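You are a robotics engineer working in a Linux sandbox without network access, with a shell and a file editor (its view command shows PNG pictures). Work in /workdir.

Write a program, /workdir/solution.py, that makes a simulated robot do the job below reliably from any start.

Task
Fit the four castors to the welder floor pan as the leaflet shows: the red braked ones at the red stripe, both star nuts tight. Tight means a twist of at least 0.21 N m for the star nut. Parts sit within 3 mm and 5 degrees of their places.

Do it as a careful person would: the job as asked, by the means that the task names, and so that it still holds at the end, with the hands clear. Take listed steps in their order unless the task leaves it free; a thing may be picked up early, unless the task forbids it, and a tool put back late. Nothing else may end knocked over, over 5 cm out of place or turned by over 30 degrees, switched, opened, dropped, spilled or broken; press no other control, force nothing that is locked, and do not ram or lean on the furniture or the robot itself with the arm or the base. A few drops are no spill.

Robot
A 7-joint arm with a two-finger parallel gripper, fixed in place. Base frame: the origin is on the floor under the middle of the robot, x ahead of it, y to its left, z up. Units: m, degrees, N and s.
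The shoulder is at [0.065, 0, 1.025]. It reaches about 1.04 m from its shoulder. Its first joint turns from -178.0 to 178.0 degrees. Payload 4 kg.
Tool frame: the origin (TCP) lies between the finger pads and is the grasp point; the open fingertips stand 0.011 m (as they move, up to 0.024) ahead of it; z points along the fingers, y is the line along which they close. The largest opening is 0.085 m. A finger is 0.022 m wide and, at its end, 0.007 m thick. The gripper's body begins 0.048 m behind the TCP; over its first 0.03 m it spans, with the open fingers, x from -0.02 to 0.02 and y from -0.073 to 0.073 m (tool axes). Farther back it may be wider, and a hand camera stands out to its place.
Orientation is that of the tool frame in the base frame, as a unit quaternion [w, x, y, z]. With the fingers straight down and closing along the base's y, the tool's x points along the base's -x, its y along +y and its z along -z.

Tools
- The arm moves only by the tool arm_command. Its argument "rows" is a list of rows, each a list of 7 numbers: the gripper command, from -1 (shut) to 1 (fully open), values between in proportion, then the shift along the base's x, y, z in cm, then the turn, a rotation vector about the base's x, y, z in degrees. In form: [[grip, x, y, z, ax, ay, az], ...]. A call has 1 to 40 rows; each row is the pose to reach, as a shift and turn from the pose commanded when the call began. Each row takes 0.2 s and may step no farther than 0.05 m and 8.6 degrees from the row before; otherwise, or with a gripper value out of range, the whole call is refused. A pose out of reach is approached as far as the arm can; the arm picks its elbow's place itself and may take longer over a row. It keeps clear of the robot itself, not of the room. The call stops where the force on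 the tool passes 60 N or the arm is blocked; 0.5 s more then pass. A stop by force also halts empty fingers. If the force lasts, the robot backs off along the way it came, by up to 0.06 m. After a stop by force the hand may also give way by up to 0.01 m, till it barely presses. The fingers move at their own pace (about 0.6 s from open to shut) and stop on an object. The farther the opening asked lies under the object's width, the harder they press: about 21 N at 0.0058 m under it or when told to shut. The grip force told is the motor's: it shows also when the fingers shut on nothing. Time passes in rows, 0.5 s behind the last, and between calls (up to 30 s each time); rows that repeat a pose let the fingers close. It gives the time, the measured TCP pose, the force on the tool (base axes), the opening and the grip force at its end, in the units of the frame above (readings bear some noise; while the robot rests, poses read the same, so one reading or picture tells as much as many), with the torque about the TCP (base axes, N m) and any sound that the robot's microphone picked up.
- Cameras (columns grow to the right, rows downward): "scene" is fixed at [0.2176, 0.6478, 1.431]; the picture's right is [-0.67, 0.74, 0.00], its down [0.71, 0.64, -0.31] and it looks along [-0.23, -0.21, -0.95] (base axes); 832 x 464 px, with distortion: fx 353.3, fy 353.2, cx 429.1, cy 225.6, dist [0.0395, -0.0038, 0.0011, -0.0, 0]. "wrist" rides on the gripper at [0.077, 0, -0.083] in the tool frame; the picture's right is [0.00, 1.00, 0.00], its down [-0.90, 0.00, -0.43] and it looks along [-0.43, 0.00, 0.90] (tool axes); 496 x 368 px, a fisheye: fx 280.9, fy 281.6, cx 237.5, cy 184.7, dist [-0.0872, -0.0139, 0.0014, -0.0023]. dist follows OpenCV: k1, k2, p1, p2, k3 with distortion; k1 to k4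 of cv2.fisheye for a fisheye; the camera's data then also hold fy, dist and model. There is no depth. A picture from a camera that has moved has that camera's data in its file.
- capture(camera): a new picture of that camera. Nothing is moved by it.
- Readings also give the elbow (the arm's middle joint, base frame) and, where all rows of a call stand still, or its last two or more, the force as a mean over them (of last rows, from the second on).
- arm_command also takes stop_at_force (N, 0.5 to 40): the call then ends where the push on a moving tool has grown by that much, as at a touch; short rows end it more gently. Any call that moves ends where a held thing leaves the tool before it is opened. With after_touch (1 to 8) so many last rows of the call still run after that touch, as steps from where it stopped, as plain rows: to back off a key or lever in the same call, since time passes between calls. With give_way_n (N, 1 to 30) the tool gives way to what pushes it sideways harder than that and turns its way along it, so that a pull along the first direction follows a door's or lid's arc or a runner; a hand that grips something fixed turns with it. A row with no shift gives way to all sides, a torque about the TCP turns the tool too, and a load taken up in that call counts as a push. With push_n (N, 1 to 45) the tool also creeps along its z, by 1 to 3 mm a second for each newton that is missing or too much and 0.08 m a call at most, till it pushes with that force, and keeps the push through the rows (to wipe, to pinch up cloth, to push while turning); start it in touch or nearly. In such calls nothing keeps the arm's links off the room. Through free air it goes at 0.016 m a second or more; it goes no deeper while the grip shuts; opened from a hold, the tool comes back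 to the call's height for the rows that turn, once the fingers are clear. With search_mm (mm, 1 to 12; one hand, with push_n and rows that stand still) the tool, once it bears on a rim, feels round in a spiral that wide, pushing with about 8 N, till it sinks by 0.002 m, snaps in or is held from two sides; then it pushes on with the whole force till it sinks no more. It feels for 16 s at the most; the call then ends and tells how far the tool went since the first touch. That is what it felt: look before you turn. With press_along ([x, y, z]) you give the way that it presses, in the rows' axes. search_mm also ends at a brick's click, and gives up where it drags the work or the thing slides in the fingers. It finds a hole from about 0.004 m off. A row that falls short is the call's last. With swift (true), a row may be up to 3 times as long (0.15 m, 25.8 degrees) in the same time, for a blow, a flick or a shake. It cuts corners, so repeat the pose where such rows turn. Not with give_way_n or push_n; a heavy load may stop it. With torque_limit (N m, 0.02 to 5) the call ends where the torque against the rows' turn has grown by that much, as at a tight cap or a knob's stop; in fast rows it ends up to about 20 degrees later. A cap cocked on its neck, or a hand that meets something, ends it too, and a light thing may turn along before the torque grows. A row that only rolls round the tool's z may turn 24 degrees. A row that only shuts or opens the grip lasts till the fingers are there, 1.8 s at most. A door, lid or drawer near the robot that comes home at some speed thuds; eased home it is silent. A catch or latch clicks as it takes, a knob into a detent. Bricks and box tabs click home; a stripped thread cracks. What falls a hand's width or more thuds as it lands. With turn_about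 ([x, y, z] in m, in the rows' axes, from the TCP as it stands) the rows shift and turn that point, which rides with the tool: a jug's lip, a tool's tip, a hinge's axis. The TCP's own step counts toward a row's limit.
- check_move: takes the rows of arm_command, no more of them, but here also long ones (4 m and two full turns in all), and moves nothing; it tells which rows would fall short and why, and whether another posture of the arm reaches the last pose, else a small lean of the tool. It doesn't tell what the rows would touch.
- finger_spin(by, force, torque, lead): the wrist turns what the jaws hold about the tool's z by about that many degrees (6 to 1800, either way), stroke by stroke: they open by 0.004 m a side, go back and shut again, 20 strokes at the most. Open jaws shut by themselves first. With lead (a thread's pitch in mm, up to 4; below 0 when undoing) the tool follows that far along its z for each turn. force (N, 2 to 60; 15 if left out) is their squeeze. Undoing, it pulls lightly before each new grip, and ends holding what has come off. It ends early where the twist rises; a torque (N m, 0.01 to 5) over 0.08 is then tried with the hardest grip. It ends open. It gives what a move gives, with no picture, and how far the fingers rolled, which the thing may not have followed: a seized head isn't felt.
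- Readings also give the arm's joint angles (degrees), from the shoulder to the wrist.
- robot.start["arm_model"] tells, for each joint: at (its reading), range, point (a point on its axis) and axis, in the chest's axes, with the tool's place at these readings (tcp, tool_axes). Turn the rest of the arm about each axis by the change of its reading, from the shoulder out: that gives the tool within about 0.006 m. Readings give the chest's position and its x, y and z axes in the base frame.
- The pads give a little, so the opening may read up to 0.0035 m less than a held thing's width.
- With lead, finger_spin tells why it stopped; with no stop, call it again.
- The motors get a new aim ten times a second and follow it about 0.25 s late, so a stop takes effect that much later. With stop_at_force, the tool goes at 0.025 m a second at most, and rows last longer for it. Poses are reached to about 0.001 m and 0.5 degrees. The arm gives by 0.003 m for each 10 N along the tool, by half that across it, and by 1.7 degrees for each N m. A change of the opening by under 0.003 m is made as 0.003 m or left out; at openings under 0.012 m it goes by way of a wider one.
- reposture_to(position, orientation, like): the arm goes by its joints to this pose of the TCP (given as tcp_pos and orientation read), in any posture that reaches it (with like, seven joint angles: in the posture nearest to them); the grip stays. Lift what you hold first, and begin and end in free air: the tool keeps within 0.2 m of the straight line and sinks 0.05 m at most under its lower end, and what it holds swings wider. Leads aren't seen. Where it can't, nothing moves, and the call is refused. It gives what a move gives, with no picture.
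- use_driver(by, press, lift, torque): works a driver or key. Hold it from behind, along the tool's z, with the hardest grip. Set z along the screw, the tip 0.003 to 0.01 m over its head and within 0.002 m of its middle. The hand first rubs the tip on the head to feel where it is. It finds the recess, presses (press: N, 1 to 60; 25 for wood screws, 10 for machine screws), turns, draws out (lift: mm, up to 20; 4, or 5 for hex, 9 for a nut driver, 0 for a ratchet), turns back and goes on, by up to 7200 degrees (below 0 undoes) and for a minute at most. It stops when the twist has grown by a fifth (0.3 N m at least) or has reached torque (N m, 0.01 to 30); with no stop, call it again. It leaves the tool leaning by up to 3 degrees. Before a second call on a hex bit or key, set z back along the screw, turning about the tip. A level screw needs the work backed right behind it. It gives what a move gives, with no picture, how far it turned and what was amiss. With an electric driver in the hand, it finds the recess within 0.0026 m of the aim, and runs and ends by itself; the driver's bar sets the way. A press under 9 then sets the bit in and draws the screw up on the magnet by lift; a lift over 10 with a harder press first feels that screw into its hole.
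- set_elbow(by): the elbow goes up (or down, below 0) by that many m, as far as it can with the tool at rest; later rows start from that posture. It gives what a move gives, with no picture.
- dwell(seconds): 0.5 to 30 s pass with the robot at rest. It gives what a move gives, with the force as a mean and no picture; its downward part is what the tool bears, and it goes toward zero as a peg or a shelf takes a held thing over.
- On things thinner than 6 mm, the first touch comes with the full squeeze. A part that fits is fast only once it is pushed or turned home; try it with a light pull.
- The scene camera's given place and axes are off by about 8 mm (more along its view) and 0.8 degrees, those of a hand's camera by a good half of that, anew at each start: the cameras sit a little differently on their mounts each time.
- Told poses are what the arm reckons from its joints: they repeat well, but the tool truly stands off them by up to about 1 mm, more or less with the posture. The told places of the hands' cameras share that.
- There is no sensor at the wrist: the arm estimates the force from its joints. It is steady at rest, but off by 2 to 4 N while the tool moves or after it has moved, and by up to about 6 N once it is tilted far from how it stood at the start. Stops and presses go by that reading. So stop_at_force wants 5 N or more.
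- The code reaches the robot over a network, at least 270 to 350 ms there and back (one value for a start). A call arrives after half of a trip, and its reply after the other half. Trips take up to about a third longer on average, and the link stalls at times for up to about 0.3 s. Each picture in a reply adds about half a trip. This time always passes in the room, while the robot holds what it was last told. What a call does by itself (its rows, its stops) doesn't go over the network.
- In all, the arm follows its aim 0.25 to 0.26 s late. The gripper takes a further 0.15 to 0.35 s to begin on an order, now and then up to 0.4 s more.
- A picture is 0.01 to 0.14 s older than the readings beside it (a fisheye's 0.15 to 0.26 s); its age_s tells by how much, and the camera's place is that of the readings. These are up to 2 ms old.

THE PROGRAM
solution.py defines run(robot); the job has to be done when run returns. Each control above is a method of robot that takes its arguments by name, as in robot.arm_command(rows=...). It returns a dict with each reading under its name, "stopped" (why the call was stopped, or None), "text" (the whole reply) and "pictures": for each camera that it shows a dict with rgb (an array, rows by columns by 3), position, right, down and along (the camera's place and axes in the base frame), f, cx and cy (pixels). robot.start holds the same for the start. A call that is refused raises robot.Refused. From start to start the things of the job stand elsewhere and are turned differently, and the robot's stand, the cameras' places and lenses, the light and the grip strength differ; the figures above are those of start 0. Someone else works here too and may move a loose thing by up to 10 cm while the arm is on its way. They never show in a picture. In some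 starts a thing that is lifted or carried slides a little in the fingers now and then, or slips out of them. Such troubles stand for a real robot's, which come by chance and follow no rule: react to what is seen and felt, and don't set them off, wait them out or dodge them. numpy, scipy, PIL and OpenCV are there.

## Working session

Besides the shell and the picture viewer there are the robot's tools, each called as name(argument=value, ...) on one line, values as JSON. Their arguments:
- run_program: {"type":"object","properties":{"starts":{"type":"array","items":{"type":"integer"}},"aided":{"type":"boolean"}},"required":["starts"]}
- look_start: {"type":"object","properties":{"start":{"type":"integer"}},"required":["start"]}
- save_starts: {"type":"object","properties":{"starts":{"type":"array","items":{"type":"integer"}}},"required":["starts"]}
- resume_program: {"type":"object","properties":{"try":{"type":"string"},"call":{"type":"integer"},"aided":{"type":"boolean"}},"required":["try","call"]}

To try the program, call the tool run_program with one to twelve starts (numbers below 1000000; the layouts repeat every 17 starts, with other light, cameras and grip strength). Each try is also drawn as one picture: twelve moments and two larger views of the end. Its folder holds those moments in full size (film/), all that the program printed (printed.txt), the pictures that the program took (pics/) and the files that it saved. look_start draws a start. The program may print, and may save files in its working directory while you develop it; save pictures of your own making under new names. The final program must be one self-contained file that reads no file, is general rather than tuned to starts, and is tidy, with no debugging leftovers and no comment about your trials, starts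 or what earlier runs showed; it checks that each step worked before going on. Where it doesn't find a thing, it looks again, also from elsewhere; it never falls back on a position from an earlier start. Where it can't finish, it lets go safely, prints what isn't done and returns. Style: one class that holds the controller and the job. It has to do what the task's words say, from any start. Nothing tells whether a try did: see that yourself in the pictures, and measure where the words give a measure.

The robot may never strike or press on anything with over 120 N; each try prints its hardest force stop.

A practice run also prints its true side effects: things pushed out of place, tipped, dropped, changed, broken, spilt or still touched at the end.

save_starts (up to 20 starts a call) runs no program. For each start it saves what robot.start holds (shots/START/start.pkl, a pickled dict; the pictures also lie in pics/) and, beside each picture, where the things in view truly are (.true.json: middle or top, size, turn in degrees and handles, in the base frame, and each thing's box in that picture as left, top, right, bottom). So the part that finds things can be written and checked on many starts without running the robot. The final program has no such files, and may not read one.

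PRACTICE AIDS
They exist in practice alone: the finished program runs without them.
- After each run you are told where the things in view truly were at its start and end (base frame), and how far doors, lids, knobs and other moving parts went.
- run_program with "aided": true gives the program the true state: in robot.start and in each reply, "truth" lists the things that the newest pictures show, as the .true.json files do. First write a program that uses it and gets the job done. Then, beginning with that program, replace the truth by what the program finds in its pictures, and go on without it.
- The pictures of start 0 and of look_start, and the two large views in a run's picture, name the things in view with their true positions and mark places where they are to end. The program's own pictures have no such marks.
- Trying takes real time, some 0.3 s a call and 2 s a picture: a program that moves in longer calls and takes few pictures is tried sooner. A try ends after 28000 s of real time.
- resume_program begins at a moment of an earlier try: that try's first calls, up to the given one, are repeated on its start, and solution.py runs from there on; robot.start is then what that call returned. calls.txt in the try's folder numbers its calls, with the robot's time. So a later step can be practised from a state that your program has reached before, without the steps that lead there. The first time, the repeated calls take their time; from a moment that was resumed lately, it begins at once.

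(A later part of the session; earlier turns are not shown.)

```bash
cd /workdir && cat src/b_ctrl.py
```

```text
# ---------------------------------------------------------------- the arm's reach

def wrist_of(tool):
    return tool[:3, 3] - HAND_LENGTH * tool[:3, 2]


def stretch(tool):
    return np.linalg.norm(wrist_of(tool) - SHOULDER)


def bend_of(tool):
    """How far the hand is bent down from the line of the forearm, with the elbow up."""
    reach = stretch(tool)
    droop = np.arccos(np.clip((reach ** 2 + FOREARM ** 2 - UPPER_ARM ** 2) / (2 * reach * FOREARM), -1, 1))
    slope = np.arcsin((wrist_of(tool) - SHOULDER)[2] / reach) - droop
    return np.degrees(np.arcsin(tool[:3, 2] @ (np.sin(slope) * direction(azimuth(wrist_of(tool))) - np.cos(slope) * UP)))


def twist_of(tool):
    """About the last joint's angle: 0 with the camera on the far side of the hand."""
    return wrap(yaw_of(tool) - azimuth(wrist_of(tool)) + 180)


def drawn_in(tool, limit=0.69):
    """The pose, moved along the line from the shoulder until it is well within reach."""
    outward = direction(azimuth(tool[:3, 3]))
    for _ in range(80):
        if stretch(tool) > limit:
            tool = shifted(tool, -0.005 * outward)
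        elif stretch(tool) < WRIST_RANGE[0] + 0.03 or bend_of(tool) < LEAST_BEND:
            tool = shifted(tool, 0.005 * outward)
    return tool


def aimed(point, distance, twist, lean):
    """A tool pose from which the wrist camera looks at the point."""
    tool = tool_frame(point, azimuth(point) + twist - 180, lean)
    return drawn_in(tool @ frame(-distance * CAMERA_AXES[2] - CAMERA_IN_TOOL))


def swung(tool, position, most):
    """The pose taken to another place with the twist of the wrist unchanged and a lean of at most so much."""
    heading = yaw_of(tool) + azimuth(position) - azimuth(tool[:3, 3])
    return tool_frame(position, heading, np.clip(lean_of(tool), -most, most))


def at_height(pose, z):
    return shifted(pose, (z - pose[2, 3]) * UP)


def grips(name, underneath):
    """Ways to hold a part that has this much room under it, the least leaning first.

    The hand leans only about the line of closing, so that the pads stay flat on the part.
    A castor is held by its fork; held by its tread it swings, which will do for fetching it."""
    flat = name == "washer" and underneath < WASHER
    for lean in sorted(range(-20, 21, 5) if flat else range(-45, 46, 5), key=abs):
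        for heading in range(0, 360, 90 if name in CASTORS else 15):
            square = heading % 180 == 0
            if name in CASTORS:
                width, steady, cost = (FORK, True, 0) if square else (TREAD, False, 2)
                tool = tool_frame((0.008, 0, 0.0375) if square else (0.014, 0, 0.0445), heading, lean)
                tool = tool @ frame((0, 0, -0.0045))
            else:
                width, steady, cost = WIDTHS[name], True, 0.7 * (name == "clamp bar" and not square)
                lowest = {"clamp bar": 0.002 if square else 0.0055, "star nut": 0.002,
                          "washer": max(-0.006, 0.0004 - underneath)}[name]
                aside = 0.008 * np.sign(lean) if flat else 0.005 * np.clip(lean / 20, -1, 1)
                tool = tool_frame((0, 0, lowest + (0.011 - abs(aside)) * np.sin(np.radians(abs(lean)))), heading, lean)
                tool = tool @ frame((aside, 0, -fingertip(width)))
            yield SimpleNamespace(tool=tool, width=width, steady=steady, cost=cost + (lean / 25) ** 2 + abs(lean) / 25)


def righting_grips(name, pose, floor):
    """Ways to take a part that lies askew, each with the lean at which to set it down and the way it then hangs.

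    A castor swings upright under its wheel; what lies on its side is tipped most of the way back."""
    model, tilt = MODELS[name], tilt_of(pose)
    heart, yaw, ways = heart_of(model, pose), yaw_of(pose), []
    hanging = frame(heart, yaw) @ frame(np.negative(model.heart))
    if name in CASTORS and abs(pose[2, 1]) < 0.6:
        ways += [(yaw + turn, WHEEL, -0.015, 0, 2 + tilt / 20) for turn in (0, 180)]
        ways += [(yaw + turn, TREAD, 0.008, 0, 4) for turn in (90, 270) if tilt < 30]
    elif tilt < 40:
        ways += [(yaw + turn, WIDTHS[name], 0.003, 0, 1) for turn in range(0, 360, model.period or 15)]
    else:
        hanging, top = pose, np.degrees(np.arctan2(pose[1, 2], pose[0, 2]))
        width, past, change = (TREAD, 0.008, min(tilt - 15, 80)) if name in CASTORS else (WIDTHS[name], 0.004, 60)
        ways += [(top, width, past, -change, 1), (top + 180, width, past, change, 1)]
    for (heading, width, past, change, price), lean in itertools.product(ways, range(-55, 56, 5)):
        tool = tool_frame(heart, heading, lean) @ frame((0, 0, past - fingertip(width)))
        tool = shifted(tool, max(0, floor + 0.0025 - lowest_tip(tool, width)) * UP)
        yield SimpleNamespace(tool=tool, width=width, end=lean + change, hold=np.linalg.inv(tool) @ hanging,
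                              cost=price * (lean ** 2 + (lean + change) ** 2) / 2000)


def lowest_tip(tool, opening):
    return place(tool, np.array([(x, 0, fingertip(opening)) for x in (-0.011, 0.011)]))[:, 2].min()


def seats(name):
    """Where the two parts of a kind belong, in the pan's frame."""
    if name in CASTORS:
        x = -STUD_X if name == "braked castor" else STUD_X
        return [frame((x, side * SEAT_Y, PAN_TOP), side * 90) for side in (-1, 1)]
    z = PAN_TOP + PLATE + {"clamp bar": 0, "washer": BOSS, "star nut": BOSS + WASHER}[name]
    return [frame((side * STUD_X, 0, z), 90 + BAR_DRAG) for side in (-1, 1)]


def alike(name, pose):
    """Poses in which the part looks the same."""
    return turns_of(pose, np.arange(0, 360, MODELS[name].period or 15))


def turning_grip(lean):
    """The hold on a star nut that sits on its washer, with the nut in the middle of the pads."""
    slope = np.sin(np.radians(lean))
    return tool_frame((0, 0, 0.002 + 0.003 * slope), 0, lean) @ frame((0.004 * slope, 0, -fingertip(WIDTHS["star nut"])))


def bears(felt):
    """Whether the torques felt in the strokes show, beyond their noise, a nut that stands more than is asked."""
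    latest = np.array(felt[RUN_DOWN:])[::-1]
    return bool(np.any((np.cumsum(latest - 0.05) > 0.4) & (np.cumsum(latest > TIGHT) >= 2)))


def new_part(name, pose=None, **more):
    """A loose part has a pose, a held one a hold in the tool's frame, a fitted one a seat in the pan's."""
    return SimpleNamespace(**{"name": name, "pose": pose, "askew": False, "felt": [], "tight": False, **more})


class CastorFitter:
    """The controller and the job. A step that does not work raises RuntimeError and is tried again."""

    def __init__(self, robot):
        self.robot = robot
        self.mount = np.zeros(6)                # error of the wrist camera's mount
        self.skew = np.zeros(3)                 # from the tool's told place to that which the camera's implies
        self.bench = BENCH_GUESS
        self.tints = {}
        self.pan = None
        self.calibrated = self.astray = False
        self.setbacks = 0
        self.loose, self.fitted, self.misses = [], [], []
        self.held = None
        self.last_held = None                   # where the hand last had a part
        self.outline = None                     # of the bench
        self.foreign = relief([]) > 0           # map of what else lay on it at first
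        self.clutter = ~self.foreign            # the same as it is now, with all that is unseen
        self.strange = None                     # the heights of that
        self.note(robot.start)
        self.width = self.opening

    # ------------------------------------------------------------ moving

    def note(self, reply):
        self.reply = reply
        w, x, y, z = reply["orientation"]
        self.tool = frame(reply["tcp_pos"] + self.skew)
        self.tool[:3, :3] = Rotation.from_quat([x, y, z, w]).as_matrix()
        self.opening = reply["opening"]
        if self.held or self.last_held is None:
            self.last_held = self.tool[:3, 3]

    def send(self, poses, widths=None, **options):
        rows = []
        for pose, width in zip(poses, widths or itertools.repeat(self.width)):
            grip = np.clip(2 * width / FULL_OPENING - 1, -1, 1)
            turn = Rotation.from_matrix(pose[:3, :3] @ self.tool[:3, :3].T).as_rotvec(degrees=True)
            rows.append(np.r_[grip, 100 * (pose[:3, 3] - self.tool[:3, 3]), turn].tolist())
        self.note(self.robot.arm_command(rows=rows, **options))

    def turn_to(self, target):
        """The turn about the vertical that takes the hand to the target within the wrist's range."""
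        joint = self.reply["joint angles"][6]
        now = joint + wrap(twist_of(self.tool) - joint)
        change = twist_of(target) - now
        if abs(wrap(change)) < 30:
            change = wrap(change)
        return change + wrap(azimuth(wrist_of(target)) - azimuth(wrist_of(self.tool)))

    def line(self, target, turn, pace):
        start, lean = self.tool[:3, 3], lean_of(self.tool)
        shift, tip = target[:3, 3] - start, lean_of(target) - lean
        count = int(np.ceil(max(np.linalg.norm(shift) / pace, np.hypot(turn, tip) / TURN_STEP, 1)))
        return [tool_frame(start + shift * k, yaw_of(self.tool) + turn * k, lean + tip * k)
                for k in np.arange(1, count + 1) / count]

    def move(self, target, pace=0.04, rest=0, skim=False, **options):
        """A straight move; pace is the step per row, rest the number of still rows at its end."""
        while True:
            turn = self.turn_to(target)
            poses = self.line(target, turn, pace)
            poses = self.skimming(poses) if skim else poses + [target] * rest
            count = 6 if np.hypot(turn, lean_of(target) - lean_of(self.tool)) > 7 * TURN_STEP else 40
            self.send(poses[:count], **options)
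            aim = poses[:count][-1]
            if self.reply["stopped"] or np.linalg.norm(aim[:3, 3] - self.tool[:3, 3]) > 0.008:
                return False
            if abs(wrap(yaw_of(aim) - yaw_of(self.tool))) > 4:
                return False
            if count >= len(poses):
                return True
            self.raise_elbow()

    def raise_elbow(self):
        """Long turns swing the elbow sideways, towards the wall; this brings it back up."""
        side = direction(azimuth(wrist_of(self.tool)) + 90)
        if abs((np.array(self.reply["elbow"]) - SHOULDER) @ side) > 0.06:
            self.note(self.robot.set_elbow(by=0.3))

    def unflip(self):
        """A wrist that has flipped over runs into its stops; this brings it back."""
        if abs(self.reply["joint angles"][4]) > 110:
            self.move(drawn_in(at_height(self.tool, self.bench + 0.25)), pace=0.02)
            tool = drawn_in(tool_frame(self.tool[:3, 3], yaw_of(self.tool)))
            x, y, z, w = Rotation.from_matrix(tool[:3, :3]).as_quat().tolist()
            self.note(self.robot.reposture_to(position=(tool[:3, 3] - self.skew).tolist(), orientation=[w, x, y, z],
                                              like=[float(azimuth(tool[:3, 3])), 35, 0, 90, 0, 55, float(twist_of(tool))]))

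    def settle(self, target, tolerance=0.00025):
        for _ in range(3):
            if np.linalg.norm(target[:3, 3] - self.tool[:3, 3]) < tolerance:
                break
            self.move(target, rest=1)

    def jaws(self, width):
        self.width = width
        self.send([self.tool])

    # ------------------------------------------------------------ looking

    def view_of(self, camera, picture):
        tint = bench_colour(picture["rgb"])
        if tint is not None or camera not in self.tints:
            self.tints[camera] = tint if tint is not None else np.log([80.0, 115.0, 100.0])
        mount = self.mount if camera == "wrist" else np.zeros(6)
        return make_view(picture, self.opening, mount, self.tints[camera])

    def look(self):
        reply = self.robot.capture(camera="wrist")
        view = self.view_of("wrist", reply["pictures"]["wrist"])
        self.skew = view.tool[:3, 3] - reply.get("tcp_pos", self.reply["tcp_pos"])
        self.tool = view.tool
        return view

    def past_hand(self, view):
        """The view without the part that is held."""
        return without(view, solids(MODELS[self.held.name], view.tool @ self.held.hold)) if self.held else view

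    def look_from(self, tool):
        self.move(tool, rest=1)
        self.raise_elbow()
        return self.past_hand(self.look())

    def spot_pan(self, views):
        distance = np.linalg.norm(bench_grid(0)[..., :2] - SHOULDER[:2], axis=-1)
        for guess in candidates(views, MODELS["pan"], self.bench, (distance > 0.25) & (distance < 0.95), 10):
            score, pose = recognise(best_views(views, guess[:3, 3], 2), MODELS["pan"], guess, 0.12)
            if score > 0.72:
                return pose
        return None

    def calibrate(self, views):
        """Finds the wrist camera's mounting error and the pan's pose from several views of the pan."""
        model, found = MODELS["pan"], []
        for view in views:
            score, pose = recognise([view], model, self.pan, 0.035)
            pose, share, _ = fit([view], model, pose, (5, 5, 8, 1, 1, 2), spans=(4, 3, 2, 1.5))
            if score > 0.6 and share > 0.6:
                found.append(find_edges(view, model, pose, 1.5))
        if len(found) < 3:
            raise RuntimeError("the pan was not seen well enough to calibrate the camera")

        def errors(values):
            pose = frame(values[6:9], np.degrees(values[9]))
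            for f in found:
                remount(f.view, values[:6])
            return np.concatenate([edge_errors(f, pose) for f in found] + [values[:6] / 0.01])
        values = np.r_[self.mount, self.pan[:3, 3], np.radians(yaw_of(self.pan))]
        for scale in (5.0, 0.5):
            values = least_squares(errors, values, loss="soft_l1", f_scale=scale, x_scale=1e-3).x
        self.mount, self.pan, self.bench = values[:6], frame(values[6:9], np.degrees(values[9])), values[8]
        for view in views:
            remount(view, self.mount)
            view.clear = clear_pixels(view)
```

```bash
cd /workdir && sed -n 1,330p src/c_job.py
```

```text
    def find_pan(self):
        """Looks for the pan with the scene camera and, failing that, with both cameras from elsewhere."""
        views = [self.view_of("scene", self.robot.capture(camera="scene")["pictures"]["scene"])]
        self.pan = self.spot_pan(views)
        grid = bench_grid(self.bench)
        middle = grid[(mosaic(views, "green", grid) > 0.6) & (np.linalg.norm(grid[..., :2] - SHOULDER[:2], axis=-1) < 0.75)].mean(0)
        for aside in (0, -0.2, 0.2):
            if self.pan is None:
                views = [self.look_from(aimed(middle + aside * direction(azimuth(middle) + 90), 0.38, 0, 25)),
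                         self.view_of("scene", self.robot.capture(camera="scene")["pictures"]["scene"])]
                self.pan = self.spot_pan(views)
        if self.pan is None:
            raise RuntimeError("the pan was not found")

    def survey(self):
        """Finds the pan, calibrates the camera on it, and maps the bench round it."""
        self.find_pan()
        middle = self.pan[:3, 3]
        views = [self.look_from(aimed(middle, distance, twist, lean)) for distance, twist, lean in (
            (0.30, 130, 5), (0.24, 60, 0), (0.38, 0, 25), (0.20, 0, 25), (0.24, -60, 0), (0.30, -130, 5))]
        views += self.side_views(1)
        self.calibrate(views)
        self.outline = bench_plan(bench_colours(views, self.bench)[0], self.bench)
        self.take_stock(views)
        self.foreign, self.calibrated = self.clutter, True

    def side_views(self, spread):
        middle = self.pan[:3, 3]
        outward, left = direction(azimuth(middle)), direction(azimuth(middle) + 90)
        return [self.look_from(aimed(middle + a * outward + spread * b * left, 0.33, 0, 25))
                for a, b in ((-0.16, -0.18), (-0.08, 0.2))]

    def look_round(self, spread):
        """Looks at the pan and the bench afresh, beginning with the place where the hand is."""
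        here = at_height(self.tool, self.bench)[:3, 3]
        self.move(drawn_in(at_height(self.tool, max(self.tool[2, 3], self.bench + 0.2))), pace=0.02)
        self.unflip()
        views = [self.look_from(aimed(here, 0.3, 0, 20))]
        views += [self.look_from(aimed(self.pan[:3, 3], 0.33, twist, lean)) for twist, lean in ((60, 5), (-60, 5), (0, 25))]
        if not self.track_pan(views[-1]):
            self.pan = recognise(views[1:], MODELS["pan"], self.pan, 0.13)[1]
            if not (self.track_pan(views[-1]) or self.track_pan(views[-2])):
                raise RuntimeError("the pan was lost from sight")
        return views + self.side_views(spread)

    def take_stock(self, views):
        """Finds the parts that stand as they should, and the heights of all else on the bench."""
        _, bare = bench_colours(views, self.bench)
        earlier, self.loose = [part for part in self.loose if not (part.askew or at_cells(bare, part.pose[:3, 3]))], []
        for name in CASTORS + ("clamp bar", "washer rest", "star nut", "washer"):
            if name == "washer":
                self.find_washers(views)
            else:
                self.search(name, views, bare)
            for part in earlier:                # what these views do not show is taken to lie where it lay
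                if part.name == name and self.missing(name) and self.is_new(part.pose, 0.012 if name == "washer" else 0.03):
                    self.loose.append(part)
        grid, known = bench_grid(self.bench), self.known()
        seen = np.max([sample(without(view, known).clear, project(view, grid)) for view in views], 0) > 0.9
        self.clutter = np.where(seen, ~bare, self.clutter) & self.outline.top
        self.map_clutter()

    def map_clutter(self):
        """What is not a known part counts as an obstacle: the more of the bench it hides, the taller."""
        self.clutter = ndimage.binary_opening(self.clutter & (grown(relief(self.known()), 0.025) == 0))
        behind, rise = self.clutter, 0
        for step in range(30):
            behind = behind & ndimage.shift(self.clutter, step * self.outline.across[1::-1], order=0)
            rise = rise + 2 * CELL * behind
        heights = self.clutter * (self.bench + np.maximum(rise, 0.035))
        self.strange = np.where(self.outline.ends, 2.0, heights).astype(np.float32)

    def lying(self, name):
        return [part for part in self.loose if part.name == name]

    def missing(self, name):
        """How many parts of a kind are not accounted for."""
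        parts = self.loose + self.fitted + [self.held] * bool(self.held)
        return (1 if name == "washer rest" else 2) - sum(part.name == name for part in parts)

    def known(self, *but):
        """The solids of the pan and of the parts on and round it."""
        loose = [part for part in self.loose if not any(part is other for other in but)]
        return (solids(MODELS["pan"], self.pan) + self.on_pan(*but)
                + [s for part in loose for s in solids(MODELS[part.name], part.pose)])

    def on_pan(self, *but):
        fitted = [part for part in self.fitted if not any(part is other for other in but)]
        return [s for part in fitted for s in solids(MODELS[part.name], self.pan @ part.seat)]

    def forget(self, part):
        self.loose = [other for other in self.loose if other is not part]

    def missed(self, name, pose):
        """How often a part of this kind was sought here in vain."""
        return sum(kind == name and apart(pose, other) < 0.02 for kind, other in self.misses)

    def is_new(self, pose, gap=0.02):
        taken = [part.pose for part in self.loose] + [self.pan @ part.seat for part in self.fitted]
        return all(apart(pose, other) > gap for other in taken)

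    def doubt(self):
        """A bench map that grows with the distance beyond the ring in which the parts are laid out."""
        return np.maximum(np.linalg.norm(bench_grid(self.bench) - self.pan[:3, 3], axis=-1) - 0.36, 0)

    def search(self, name, views, bare):
        """Adds parts of this kind that stand upright on the bench to the loose ones."""
        model, missing, doubt, found = MODELS[name], self.missing(name), self.doubt(), []
        if not missing:
            return
        inland = (ndimage.binary_erosion if name in CASTORS else ndimage.binary_dilation)(self.outline.top, iterations=2)
        inland &= grown(bare.astype(np.uint8), model.blob + 0.5 * model.height) > 0
        for guess in candidates(views, model, self.bench, inland & (relief(self.known()) == 0), 18, 2 * doubt):
            sure = [pose for score, pose in found if score > 0.62]
            if len(sure) >= missing:
                break
            if any(apart(guess, pose) < 0.4 * model.blob + 0.6 * model.height for pose in sure):
                continue
            seeing = best_views(views, guess[:3, 3] + model.heart[2] * UP, 3)
            score, pose = recognise(seeing, model, guess, 0.03 if name in CASTORS else 0.016)
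            score -= 0.8 * at_cells(doubt, pose[:3, 3]) + 0.25 * at_cells(self.foreign, pose[:3, 3])
            alone = self.is_new(pose) and all(apart(pose, other) > 0.02 for _, other in found)
            likely = score > (0.5 if name in CASTORS else 0.42) and not self.missed(name, pose)
            if likely and alone and at_cells(inland, pose[:3, 3]):
                found.append((score, pose))
        found.sort(key=lambda entry: -entry[0])
        self.loose += [new_part(name, pose, score=score) for score, pose in found[:missing]]

    def free_posts(self):
        """The places on the washers' rest that are free."""
        posts = [rest.pose @ frame((side * REST_SPAN, 0, REST_TOP)) for rest in self.lying("washer rest") for side in (-1, 1)]
        return [post[:3, 3] for post in posts if self.is_new(post)]

    def find_washers(self, views):
        """Looks on their rest and, for any that are not there, on the pan and on the bench."""
        fields = [(rest.pose[:3, 3] + REST_TOP * UP, 0.09, REST_TOP) for rest in self.lying("washer rest")]
        fields += [(self.pan[:3, 3] + PAN_TOP * UP, 0.17, 0), (self.pan[:3, 3], 0.42, 0)]
        for middle, span, room in fields:
            for score, pose in rings(views, middle, span) if self.missing("washer") else []:
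                likely = score > 0.58 and abs(self.room_under(pose) - room) < 0.002 and self.missed("washer", pose) < 3
                if likely and self.is_new(pose, 0.012) and self.missing("washer"):
                    self.loose.append(new_part("washer", pose, score=score))

    def past_parts(self, view, name):
        """The view without the known parts, and without the pan's stripe if that could pass for this one."""
        pan = solids(MODELS["pan"], self.pan)
        return without(view, self.known()[len(pan):] + pan[1:2] * (MODELS[name].key == "red"))

    def hunt(self, name, views):
        """Takes a close look at the likeliest places for a part that may have fallen anyhow."""
        floor = np.maximum(relief(solids(MODELS["pan"], self.pan)[:1]), self.bench)
        doubt = 2 * self.doubt() + 0.3 * self.foreign + np.linalg.norm(bench_grid(0)[..., :2] - self.last_held[:2], axis=-1)
        guesses = candidates([self.past_parts(view, name) for view in views], MODELS[name], floor, self.outline.top, 20, doubt)
        found = []
        while guesses and len(found) < 3 and all(part.score < 0.55 for part in found):
            guess = guesses[0]
            guesses = [other for other in guesses if apart(other, guess) > 0.03]
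            if self.missed(name, guess) < 4:
                found.append(self.inspect(name, guess[:3, 3]))
                if found[-1].score < 0.55:
                    self.misses += [(name, guess)] * 2
        self.admit(found)

    def admit(self, found):
        """Adds the best of the inspected parts to the loose ones, if it is credible."""
        self.loose += sorted((part for part in found if part.score > 0.33), key=lambda part: -part.score)[:1]
        self.map_clutter()

    def inspect(self, name, spot):
        """Looks from three sides at a part that may lie anyhow near a spot on the bench or the pan."""
        model, heart = MODELS[name], spot + 0.7 * MODELS[name].heart[2] * UP
        views = [self.past_parts(self.look_from(self.cruising(aimed(heart, 0.22, twist, lean))), name)
                 for twist, lean in ((70, 0), (-70, 0), (0, 20))]
        score, pose = recognise(views, model, frame(np.r_[spot[:2], self.bench]), 0.03)
        askew = score < 0.6 or self.room_under(pose) < -0.002 or self.missed(name, pose) > 1
        if askew:
            under = np.maximum(at_cells(relief(self.known()), level_grid(spot, 0, 1, 0.02)), self.bench)
            score, pose = identify(views, model, heart, np.unique(under.round(3))[:2])
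        self.inspected(name, views, score, pose, askew)
        return new_part(name, pose, askew=askew, score=score - 0.25 * at_cells(self.foreign, heart_of(model, pose)))

    def locate(self, view, name, pose, span):
        """Measures a part at a known height near a pose; None if the view does not show it there."""
        model, was = MODELS[name], pose
        if name == "washer":
            score, pose = (rings([view], pose[:3, 3], span) + [(0, pose)])[0]
        else:
            score, pose = match([view], model, turns_of(pose, np.arange(-12, 13, 3) if model.period else [0]), span, 0.001)
        pose, share, count = fit_level(view, model, pose, 2, 3)
        self.log("measure", view, name, pose, score, share, count, was)
        return frame(pose[:3, 3], yaw_of(pose)) if min(score, share) > 0.35 and score + share > 1.05 else None

    def track_pan(self, view):
        """Measures the pan afresh, past the parts that hide it."""
        model = MODELS["pan"]
        view = without(view, self.on_pan())
        score, rough = match([view], model, turns_of(self.pan, (-2, 0, 2)), 0.012, 0.002)
        fits = [fit([view], model, start, (3, 3, 1.5, 0.15, 0.15, 1.5)) for start in (self.pan, rough)]
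        pose, share, count = max(fits, key=lambda entry: entry[2])
        self.log("pan", view, "pan", pose, score, share, count, self.pan)
        if share < 0.55 or count < 40:
            return False
        self.pan = frame(pose[:3, 3], yaw_of(pose))
        return True

    def track_hold(self, view):
        """Checks that the part is still held, and follows it if it has slid in the fingers."""
        part = self.held
        model, was = MODELS[part.name], self.tool @ part.hold
        if not self.holding():
            raise RuntimeError(f"the {part.name} left the fingers")
        turn = 1 if model.period else 0.02
        pose, share, count = fit([view], model, was, (0.4, 0.4, 0.02, 0.1, 0.1, turn), spans=(2, 1.5, 1.2))
        first = share
        if share < 0.6 or apart(pose, was) > 0.0007:
            starts = [shifted(was, slide * MM * way) for slide in np.arange(-3, 13, 1.5) for way in (-UP, self.tool[:3, 2])]
            starts += turns_of(was, (-12, -8, -4, 4, 8, 12) * bool(model.period))
            slid = max((fit([view], model, start, (0.3, 0.3, 1, 0.1, 0.1, turn), spans=(2, 1.5, 1.2)) for start in starts),
                       key=lambda entry: entry[2])
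            if slid[1] > 0.6 and slid[2] > max(30, count if share >= 0.6 else 1.3 * count):
                pose, share, count = slid
        self.log("hold", view, part.name, pose, first, share, count, was)
        part.hold = np.linalg.inv(self.tool) @ pose

    def holding(self):
        return self.held is not None and abs(self.opening - self.held.width) < 0.004

    # ------------------------------------------------------------ planning

    def obstacles(self, *but):
        """Height maps of all that the hand may meet, grown by more and more, each with a price."""
        heights = np.maximum(self.strange, relief(self.known(*but)))
        return [(grown(heights, by), price) for by, price in ((0, 40), (0.005, 3), (0.01, 1.2), (0.02, 0.4))]

    def awkwardness(self, tool, points, obstacles, hover=HOVER):
        """The cost of working at a pose: none in easy reach and free air, infinite out of reach."""
        reach, twist = stretch(shifted(tool, hover * UP)), abs(twist_of(tool))
        if reach > WRIST_RANGE[1] or stretch(tool) < WRIST_RANGE[0] or twist > 160 or bend_of(tool) < LEAST_BEND:
            return np.inf
        points = place(tool, points)
        high = points[:, 2] - self.bench
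        if high.min() < -0.001 or high[np.linalg.norm(points - tool[:3, 3], axis=1) > 0.07].min() < 0.02:
            return np.inf
        cost = 3 * ramp(twist, 50, 160) ** 2 + ramp(reach, 0.69, WRIST_RANGE[1])
        return cost + next((price for heights, price in obstacles if (points[:, 2] < at_cells(heights, points)).any()), 0)

    def room_under(self, pose):
        """How far the bench or the pan lies under a part."""
        x, y, z = place(np.linalg.inv(self.pan), pose[:3, 3])
        return z - PAN_TOP if abs(x) < 0.13 and abs(y) < 0.1 else pose[2, 3] - self.bench

    def plan(self, part, start, goals, obstacles, steady=True):
        """The cheapest way to take a part from the start to one of the goals."""
        best, shapes = SimpleNamespace(cost=30.0, grip=None), {}
        for grip in grips(part.name, self.room_under(start)):
            if grip.cost >= best.cost or (steady and not grip.steady):
                continue
            if grip.width not in shapes:
                shapes[grip.width] = np.vstack([hand_points(grip.width), hand_points(grip.width + PLAY)])
            points = shapes[grip.width]
            cost = grip.cost + self.awkwardness(start @ grip.tool, points, obstacles)
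            for goal in goals if cost < best.cost else []:
                total = cost + self.awkwardness(shifted(goal @ grip.tool, 0.007 * UP), points, obstacles)
                if total < best.cost:
                    best = SimpleNamespace(cost=total, grip=grip, goal=goal, part=part)
        return best

    def free_seats(self, name):
        taken = [part.seat for part in self.fitted if part.name == name]
        return [seat for seat in seats(name) if all(apart(seat, other) > 0.01 for other in taken)]

    def spare_spot(self, near, obstacles):
        """A roomy place on the bench, in easy reach."""
        room = ndimage.distance_transform_edt(self.outline.top & (obstacles[0][0] == 0)) * CELL
        grid = bench_grid(self.bench)
        reach = np.linalg.norm(grid[..., :2] - SHOULDER[:2], axis=-1)
        worth = np.minimum(room, 0.09) - 0.5 * np.maximum(np.abs(reach - 0.52) - 0.08, 0)
        return grid.reshape(-1, 3)[np.argmax(worth - 0.02 * np.linalg.norm(grid - near[:3, 3], axis=-1))]

    def plan_fitting(self, part):
        """Straight to a free seat if the arm can do so at ease, else by way of a spot on the bench or the rest."""
        obstacles = self.obstacles(part)
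        goals = [self.pan @ pose for seat in self.free_seats(part.name) for pose in alike(part.name, seat)]
        best = self.plan(part, part.pose, goals, obstacles)
        best.seat = np.linalg.inv(self.pan) @ best.goal if best.grip else None
        if best.cost > 7:
            spots = self.free_posts() if part.name == "washer" else [self.spare_spot(part.pose, obstacles)]
            for spot, yaw in itertools.product(spots, range(0, 360, 30)):
                first = self.plan(part, part.pose, [frame(spot, yaw)], obstacles, steady=False)
                if first.cost + 2 < best.cost:
                    first.cost += 2 + self.plan(part, frame(spot, yaw), goals, obstacles).cost
                    first.seat = None
                    best = min(best, first, key=lambda way: way.cost)
        return best

    def plan_righting(self, part):
        """The cheapest grip on a part that lies askew, and the tool pose at which it is to be set down."""
        model, obstacles, ways = MODELS[part.name], self.obstacles(part), []
        spot, heart = self.spare_spot(part.pose, obstacles), heart_of(model, part.pose)
        floor = max(foot_of(model, part.pose), heart[2] - self.room_under(frame(heart)))
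        for grip in righting_grips(part.name, part.pose, floor):
            points = hand_points(grip.width + PLAY)
            cost = grip.cost + self.awkwardness(grip.tool, points, obstacles)
            for twist in range(-90, 91, 45) if cost < 30 else []:
                end = tool_frame(spot, azimuth(spot) - 180 + twist, grip.end)
                end = shifted(end, spot - np.r_[heart_of(model, end @ grip.hold)[:2], foot_of(model, end @ grip.hold)])
                ways.append((cost + self.awkwardness(shifted(end, 0.003 * UP), points, obstacles), grip, end))
        cost, grip, end = min(ways + [(30, None, None)], key=lambda way: way[0])
        if grip is None:
            raise RuntimeError(f"the fallen {part.name} cannot be reached")
        print("righting: cost", round(cost, 1), "width", grip.width, "leans", round(lean_of(grip.tool)), grip.end)
        return grip, end

    # ------------------------------------------------------------ handling

    def hand_and_load(self):
        return np.vstack([hand_points(self.opening)] + (solids(MODELS[self.held.name], self.held.hold) if self.held else []))

    def cruising(self, tool):
        """The pose raised until the hand and what it holds pass over all the parts."""
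        lowest = place(tool, self.hand_and_load())[:, 2].min()
        return drawn_in(shifted(tool, max(0, self.bench + CRUISE - lowest) * UP), WRIST_RANGE[1])

    def skimming(self, poses):
        """The path, led no higher than is needed to clear what stands under it."""
        heights = grown(np.maximum(self.strange, relief(self.known())), 0.025)
        heights = np.clip(heights + CLEARANCE, self.bench + 0.03, self.bench + CRUISE)
        poses, body, now = [self.tool] + poses, self.hand_and_load(), self.tool[2, 3]
        needs = [pose[2, 3] + (at_cells(heights, place(pose, body)) - place(pose, body)[:, 2]).max() for pose in poses]
        gaps = np.abs(np.subtract.outer(range(len(poses)), range(len(poses))))
```

```bash
cd /workdir && sed -n 330,650p src/c_job.py
```

```text
        gaps = np.abs(np.subtract.outer(range(len(poses)), range(len(poses))))
        levels = np.maximum((needs - 0.015 * np.maximum(gaps - 1, 0)).max(1), now - 0.015 * gaps[0])
        rise = np.linspace(now, levels[0], int(np.ceil((levels[0] - now) / 0.02)) + 1)[1:]
        return [at_height(self.tool, z) for z in rise] + list(map(at_height, poses[1:], levels[1:]))

    def travel(self, target):
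        """Goes to above the target; long turns are made in the middle of the reach, with little lean."""
        self.unflip()
        stops, loaded = [self.tool, target], self.held is not None
        if abs(twist_of(target) - twist_of(self.tool)) > 50:
            hub = SHOULDER + 0.5 * direction(azimuth(self.pan[:3, 3]))
            stops[1:1] = [swung(pose, np.r_[hub[:2], pose[2, 3]], 15) for pose in stops]
        for stop in map(self.cruising, stops[loaded:]):
            if not self.move(stop, pace=0.03, skim=loaded):
                raise RuntimeError(f"the arm did not get through ({self.reply['stopped']})")
            self.raise_elbow()

    def hover(self, target, width):
        self.width = width + PLAY
        self.travel(shifted(target, HOVER * UP))
        self.move(shifted(target, HOVER * UP), rest=2)

    def grasp(self, part, target, width):
        """Goes down round the part and shuts the fingers; for a washer that lies flat they slide on the ground."""
        self.move(shifted(target, 0.04 * UP))
        if part.name == "washer" and self.room_under(part.pose) < WASHER:
            self.jaws(width + 0.005)
            self.move(shifted(target, 0.006 * UP), pace=0.01, rest=1, stop_at_force=10)
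            self.move(shifted(target, -0.006 * UP), pace=0.001, stop_at_force=5)
            self.send([self.tool] * 3, push_n=4)
            self.width = 0.0
            self.send([self.tool] * 5, push_n=4)
        else:
            if self.move(target, pace=0.005, rest=1, stop_at_force=10):
                self.settle(target)
            elif not part.askew or self.tool[2, 3] > target[2, 3] + 0.005:
                raise RuntimeError(f"the fingers met something on the way to the {part.name}")
            self.jaws(0.0)
            self.send([self.tool] * 2)
        if abs(self.opening - width) > (0.011 if part.askew else 0.004):
            raise RuntimeError(f"the fingers missed the {part.name}")

    def lift(self, part, hold):
        self.held, part.hold, part.width = part, hold, self.opening
        if not self.move(shifted(self.tool, 0.03 * UP), pace=0.01):
            raise RuntimeError(f"the {part.name} could not be lifted ({self.reply['stopped']})")

    def pick(self, part, grip):
        """Measures a part from close by, grips it, sees how it lies in the fingers, and lifts it."""
        self.hover(part.pose @ grip.tool, grip.width)
        self.forget(part)
        self.misses.append((part.name, part.pose))
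        pose = self.locate(self.look(), part.name, part.pose, 0.01)
        if pose is None:
            raise RuntimeError(f"the {part.name} is not where it was")
        self.grasp(part, pose @ grip.tool, grip.width)
        self.misses.pop()
        view, was = self.look(), pose
        pose, share, count = fit_level(view, MODELS[part.name], pose, 1.5, 2)
        self.log("grasp", view, part.name, pose, self.opening, share, count, was)
        self.lift(part, np.linalg.inv(self.tool) @ pose)

    def set_right(self, part):
        """Takes a part that lies askew to a clear spot on the bench and stands it up there."""
        grip, end = self.plan_righting(part)
        self.hover(grip.tool, grip.width)
        self.forget(part)
        self.grasp(part, grip.tool, grip.width)
        self.lift(part, grip.hold)
        self.travel(end)
        self.lower_to(shifted(end, -0.006 * UP))
        self.admit([self.inspect(part.name, np.r_[heart_of(MODELS[part.name], end @ grip.hold)[:2], self.bench])])

    def carrying_to(self, pose):
        """The tool pose that brings the held part to this pose."""
        tool = pose @ np.linalg.inv(self.held.hold)
        tool = tool_frame(tool[:3, 3], yaw_of(tool), lean_of(tool))
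        return shifted(tool, pose[:3, 3] - (tool @ self.held.hold)[:3, 3])

    def height_over(self, pose):
        return (self.tool @ self.held.hold)[2, 3] - pose[2, 3]

    def let_go(self):
        self.jaws(self.opening + PLAY)
        self.send([self.tool])
        self.held = None
        self.move(shifted(self.tool, HOVER * UP), pace=0.015, rest=2)

    def lower_to(self, tool):
        """Goes down until the held part touches, and lets go."""
        self.move(shifted(tool, 0.026 * UP))
        self.move(tool, pace=0.002, stop_at_force=7)
        self.let_go()

    def set_down(self, pose):
        part = self.held
        self.travel(self.carrying_to(pose))
        self.send([self.tool] * 2)
        self.track_hold(self.look())
        self.lower_to(self.carrying_to(shifted(pose, -0.001 * UP)))
        self.loose.append(new_part(part.name, pose))

    def put_by(self):
        """Sets the held part down where it can be taken afresh: a washer on its rest, all else on the bench."""
        spot = (self.free_posts() * (self.held.name == "washer") + [self.spare_spot(self.tool, self.obstacles())])[0]
        self.set_down(frame(spot, yaw_of(tool_frame(spot, azimuth(spot) - 180) @ self.held.hold)))

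    def line_up(self, seat, entry):
        """Brings the held part to just over its pins or stud, measuring it and the pan on the way."""
        self.travel(self.carrying_to(self.pan @ seat))
        self.send([self.tool] * 2)
        for clearance in (0.008, 0.002):
            view = self.look()
            self.track_hold(view)
            if not self.track_pan(self.past_hand(view)):
                raise RuntimeError("the pan is not where it was")
            above = self.carrying_to(shifted(self.pan @ seat, (entry + clearance) * UP))
            self.move(at_height(above, self.tool[2, 3]))
            self.move(above, pace=0.01, rest=2)
        self.settle(above)

    def put_on(self, seat):
        """Lowers the held part on to its pins or stud, feeling for them if need be, and lets go once it is down."""
        part = self.held
        entry = PIN if part.name in CASTORS else STUD_TOP - seat[2, 3]
        for _ in range(3):
            self.line_up(seat, entry)
            goal = self.pan @ seat
            overhang = (self.tool @ part.hold)[2, 3] - lowest_tip(self.tool, self.opening)
            end = {"washer": max(0.0, overhang), "star nut": THREAD}.get(part.name, 0.0)
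            self.move(self.carrying_to(shifted(goal, (end - (0.001 if end else 0.008)) * UP)), pace=0.001, stop_at_force=7)
            print(part.name, "down: height", round(self.height_over(goal) / MM, 1), "end", round(end / MM, 1), bool(self.reply["stopped"]))
            if self.holding() and self.height_over(goal) > end + 0.002:
                self.send([self.tool] * 5, push_n=8, search_mm=3, press_along=[0, 0, -1])
                print("SEARCHED", part.name, round(self.height_over(goal) / MM, 1), self.reply["stopped"])
            if not self.holding() or self.height_over(goal) < end + 0.003:
                break
            self.move(shifted(self.tool, 0.012 * UP), pace=0.005)
        else:
            raise RuntimeError(f"the {part.name} does not go on")
        self.let_go()
        if not self.confirm(self.look(), part.name, seat):
            raise RuntimeError(f"the {part.name} does not sit in its place")

    def confirm(self, view, name, seat):
        """Counts a part as fitted if the view shows it at the seat."""
        part = new_part(name, seat=seat)
        self.fitted.append(part)
        if self.sits(view, part, THREAD * (name == "star nut")):
            return True
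        self.fitted.pop()
        return False

    def sits(self, view, part, raised=0.0):
        self.track_pan(view)
        model, expected = MODELS[part.name], shifted(self.pan @ part.seat, raised * UP)
        pose, share, count = fit_level(view, model, expected, 2, 3)
        score, _ = match([view], model, [pose], 0, 0.001)
        self.log("sits", view, part.name, pose, score, share, count, expected)
        turned = abs(wrap(yaw_of(pose) - yaw_of(expected)))
        return score > 0.15 and share > 0.35 and apart(pose, expected) < 0.002 and turned < 3

    # ------------------------------------------------------------ tightening

    def round_nut(self, nut, grip, heading):
        return frame((self.pan @ nut.seat)[:3, 3], heading) @ grip

    def plan_strokes(self, nut):
        """The least leaning grip with which a stroke is in reach and in the clear, and the stroke's first heading."""
        stack = [part for part in self.fitted if apart(part.seat, nut.seat) < 0.01]
        obstacles = self.obstacles(*stack)
        points = np.vstack([hand_points(WIDTHS["star nut"] + extra) for extra in (0, NUT_PLAY)])
        headings = azimuth((self.pan @ nut.seat)[:3, 3]) - 180 + np.arange(120, -121, -TURN_STEP)
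        ways = []
        for grip in map(turning_grip, range(0, 41, 5)):
            costs = [self.awkwardness(self.round_nut(nut, grip, heading), points, obstacles, 0.02) for heading in headings]
            worst = ndimage.maximum_filter1d(costs, round(SWEEP / TURN_STEP) + 1, mode="constant", cval=np.inf)
            worst += lean_of(grip) / 15 + np.abs(headings - headings.mean()) / 300
            ways.append((worst.min(), grip, headings[worst.argmin()] + SWEEP / 2))
        cost, grip, first = min(ways, key=lambda way: way[0])
        print("strokes: cost", round(cost, 1), "lean", round(lean_of(grip)), "twist", round(first - SWEEP / 2 - headings.mean()))
        if cost > 30:
            raise RuntimeError("there is no room to turn the star nut")
        return grip, first

    def twist_felt(self, nut):
        """The torque on the hand about the nut's axis."""
        arm = self.tool[:3, 3] - (self.pan @ nut.seat)[:3, 3]
        return (self.reply["ft_torque"] + np.cross(arm, self.reply["ft_force"]))[2]

    def stroke(self, nut, grip, first, last, press):
        """Swings back, grips the nut as hard as the hand can, turns it and lets go. Gives the torque at the end."""
        def arc(start, end, sink):
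            steps = np.linspace(0, 1, int(abs(end - start) / TURN_STEP) + 2)[1:]
            return [shifted(self.round_nut(nut, grip, start + k * (end - start)), sink(k) * UP) for k in steps]
        lead = PITCH * (first - last) / 360 + press
        back = arc(first + wrap(yaw_of(self.tool) - first), first, lambda k: k * lead)
        back += back[-1:]
        forth = back[-1:] * 2 + arc(first, last, lambda k: (1 - k) * lead)
        self.send(back + forth, [self.width] * len(back) + [0.0] * len(forth))
        if self.reply["stopped"] or abs(self.opening - WIDTHS["star nut"]) > 0.004:
            raise RuntimeError(f"the star nut could not be turned ({self.reply['stopped']})")
        borne = self.twist_felt(nut)
        self.jaws(self.width)
        return borne - self.twist_felt(nut)

    def tighten(self, nut):
        """Runs the nut down and goes on until it has repeatedly borne more than the torque asked."""
        grip, first = self.plan_strokes(nut)
        self.width = WIDTHS["star nut"] + NUT_PLAY
        self.travel(self.round_nut(nut, grip, first))
        self.move(shifted(self.round_nut(nut, grip, first), 0.035 * UP), pace=0.02)
        if not self.move(self.round_nut(nut, grip, first), pace=0.005, stop_at_force=10):
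            raise RuntimeError("the fingers met something on the way to the star nut")
        sweep = SWEEP
        while not bears(nut.felt):
            count = len(nut.felt)
            if count >= MOST_STROKES:
                raise RuntimeError("the star nut does not get tight")
            if count % 6 == 5:
                self.raise_elbow()
                if not self.track_pan(self.look()):
                    raise RuntimeError("the pan is not where it was")
            nut.felt.append(self.stroke(nut, grip, first, first - sweep, 0.001 * (count < 4)))
            if count > RUN_DOWN and nut.felt[-1] < TIGHT:       # the pads hold best on some parts of the lobes
                sweep = sweep - 5 if sweep > 25 else SWEEP
        print("TURNED", len(nut.felt), np.round(nut.felt[RUN_DOWN - 3:], 2))
        self.move(shifted(self.tool, HOVER * UP), pace=0.015, rest=2)
        nut.tight = self.sits(self.look(), nut)
        if not nut.tight:
            nut.felt = [0.0] * len(nut.felt)
            raise RuntimeError("the star nut is stiff but not down")

    # ------------------------------------------------------------ the job

    def fit_one(self, name):
        """Takes the handiest part of a kind to its seat, or to a spot from where it gets there."""
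        if not self.lying(name):
            raise RuntimeError(f"no {name} was found")
        way = min(map(self.plan_fitting, self.lying(name)), key=lambda way: way.cost)
        if way.grip is None:
            raise RuntimeError(f"no {name} can be reached")
        print(name, "cost", round(way.cost, 1), "lean", round(lean_of(way.grip.tool)), "twists",
              round(twist_of(way.part.pose @ way.grip.tool)), round(twist_of(way.goal @ way.grip.tool)),
              "staged" * (way.seat is None))
        self.pick(way.part, way.grip)
        if way.seat is None:
            self.set_down(way.goal)
        else:
            self.put_on(way.seat)

    def next_kind(self):
        return next((name for name in ORDER if self.free_seats(name)), None)

    def slack_nuts(self):
        return [part for part in self.fitted if part.name == "star nut" and not part.tight]

    def left_to_do(self):
        return ([f"fit a {name}" for name in ORDER for _ in self.free_seats(name)]
                + ["tighten a star nut"] * len(self.slack_nuts() + self.free_seats("star nut")))

    def free_hand(self):
        """Opens the fingers unless they hold a loose part."""
        if not self.holding():
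            self.held = None
            self.jaws(max(self.opening, WIDTHS["washer"]) + PLAY / 2)

    def recover(self):
        """After a setback: frees the hand, and finds out how things stand."""
        self.free_hand()
        views = self.look_round(1 + 0.4 * (self.setbacks % 3 == 2))
        self.take_stock(views)
        if self.held:
            self.put_by()
        name = self.next_kind()
        for seat in self.free_seats(name) if name else []:
            if self.missing(name) and apart(self.pan @ seat, frame(self.last_held)) < 0.04:
                self.confirm(self.look_from(self.cruising(aimed((self.pan @ seat)[:3, 3], 0.17, 0, 15))), name, seat)
        if name and name != "washer" and self.missing(name):
            self.hunt(name, views)

    def next_step(self):
        """The step that is due, or None if there is nothing more that can be done."""
        fallen = [part for part in self.loose if part.askew]
        nuts = [nut for nut in self.slack_nuts() if len(nut.felt) < MOST_STROKES]
        if not self.calibrated:
            return self.survey
        if self.astray:
            return self.recover
        if fallen:
            return lambda: self.set_right(fallen[0])
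        if nuts:
            return lambda: self.tighten(nuts[0])
        return (lambda: self.fit_one(self.next_kind())) if self.next_kind() else None

    def attempt(self, step):
        try:
            step()
            self.astray = False
        except (RuntimeError, ValueError, cv2.error, self.robot.Refused) as problem:
            print("SETBACK", round(self.reply["time_s"]), problem)
            self.setbacks, self.astray = self.setbacks + 1, True

    def withdraw(self):
        """Sets down whatever is still held, right where it is, and lifts the hand clear."""
        self.free_hand()
        if self.held:
            self.move(at_height(self.tool, self.bench), pace=0.005, stop_at_force=7)
            self.let_go()
        self.move(drawn_in(shifted(self.tool, 0.08 * UP)))

    def work(self):
        for _ in range(MOST_STEPS):
            step = self.next_step()
            if step is None or self.setbacks >= MOST_SETBACKS:
                break
            self.attempt(step)
        if self.holding():
            self.attempt(self.put_by)
        self.attempt(self.withdraw)
        print("NOT DONE: " + ", ".join(self.left_to_do()) if self.left_to_do() else "DONE")
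```

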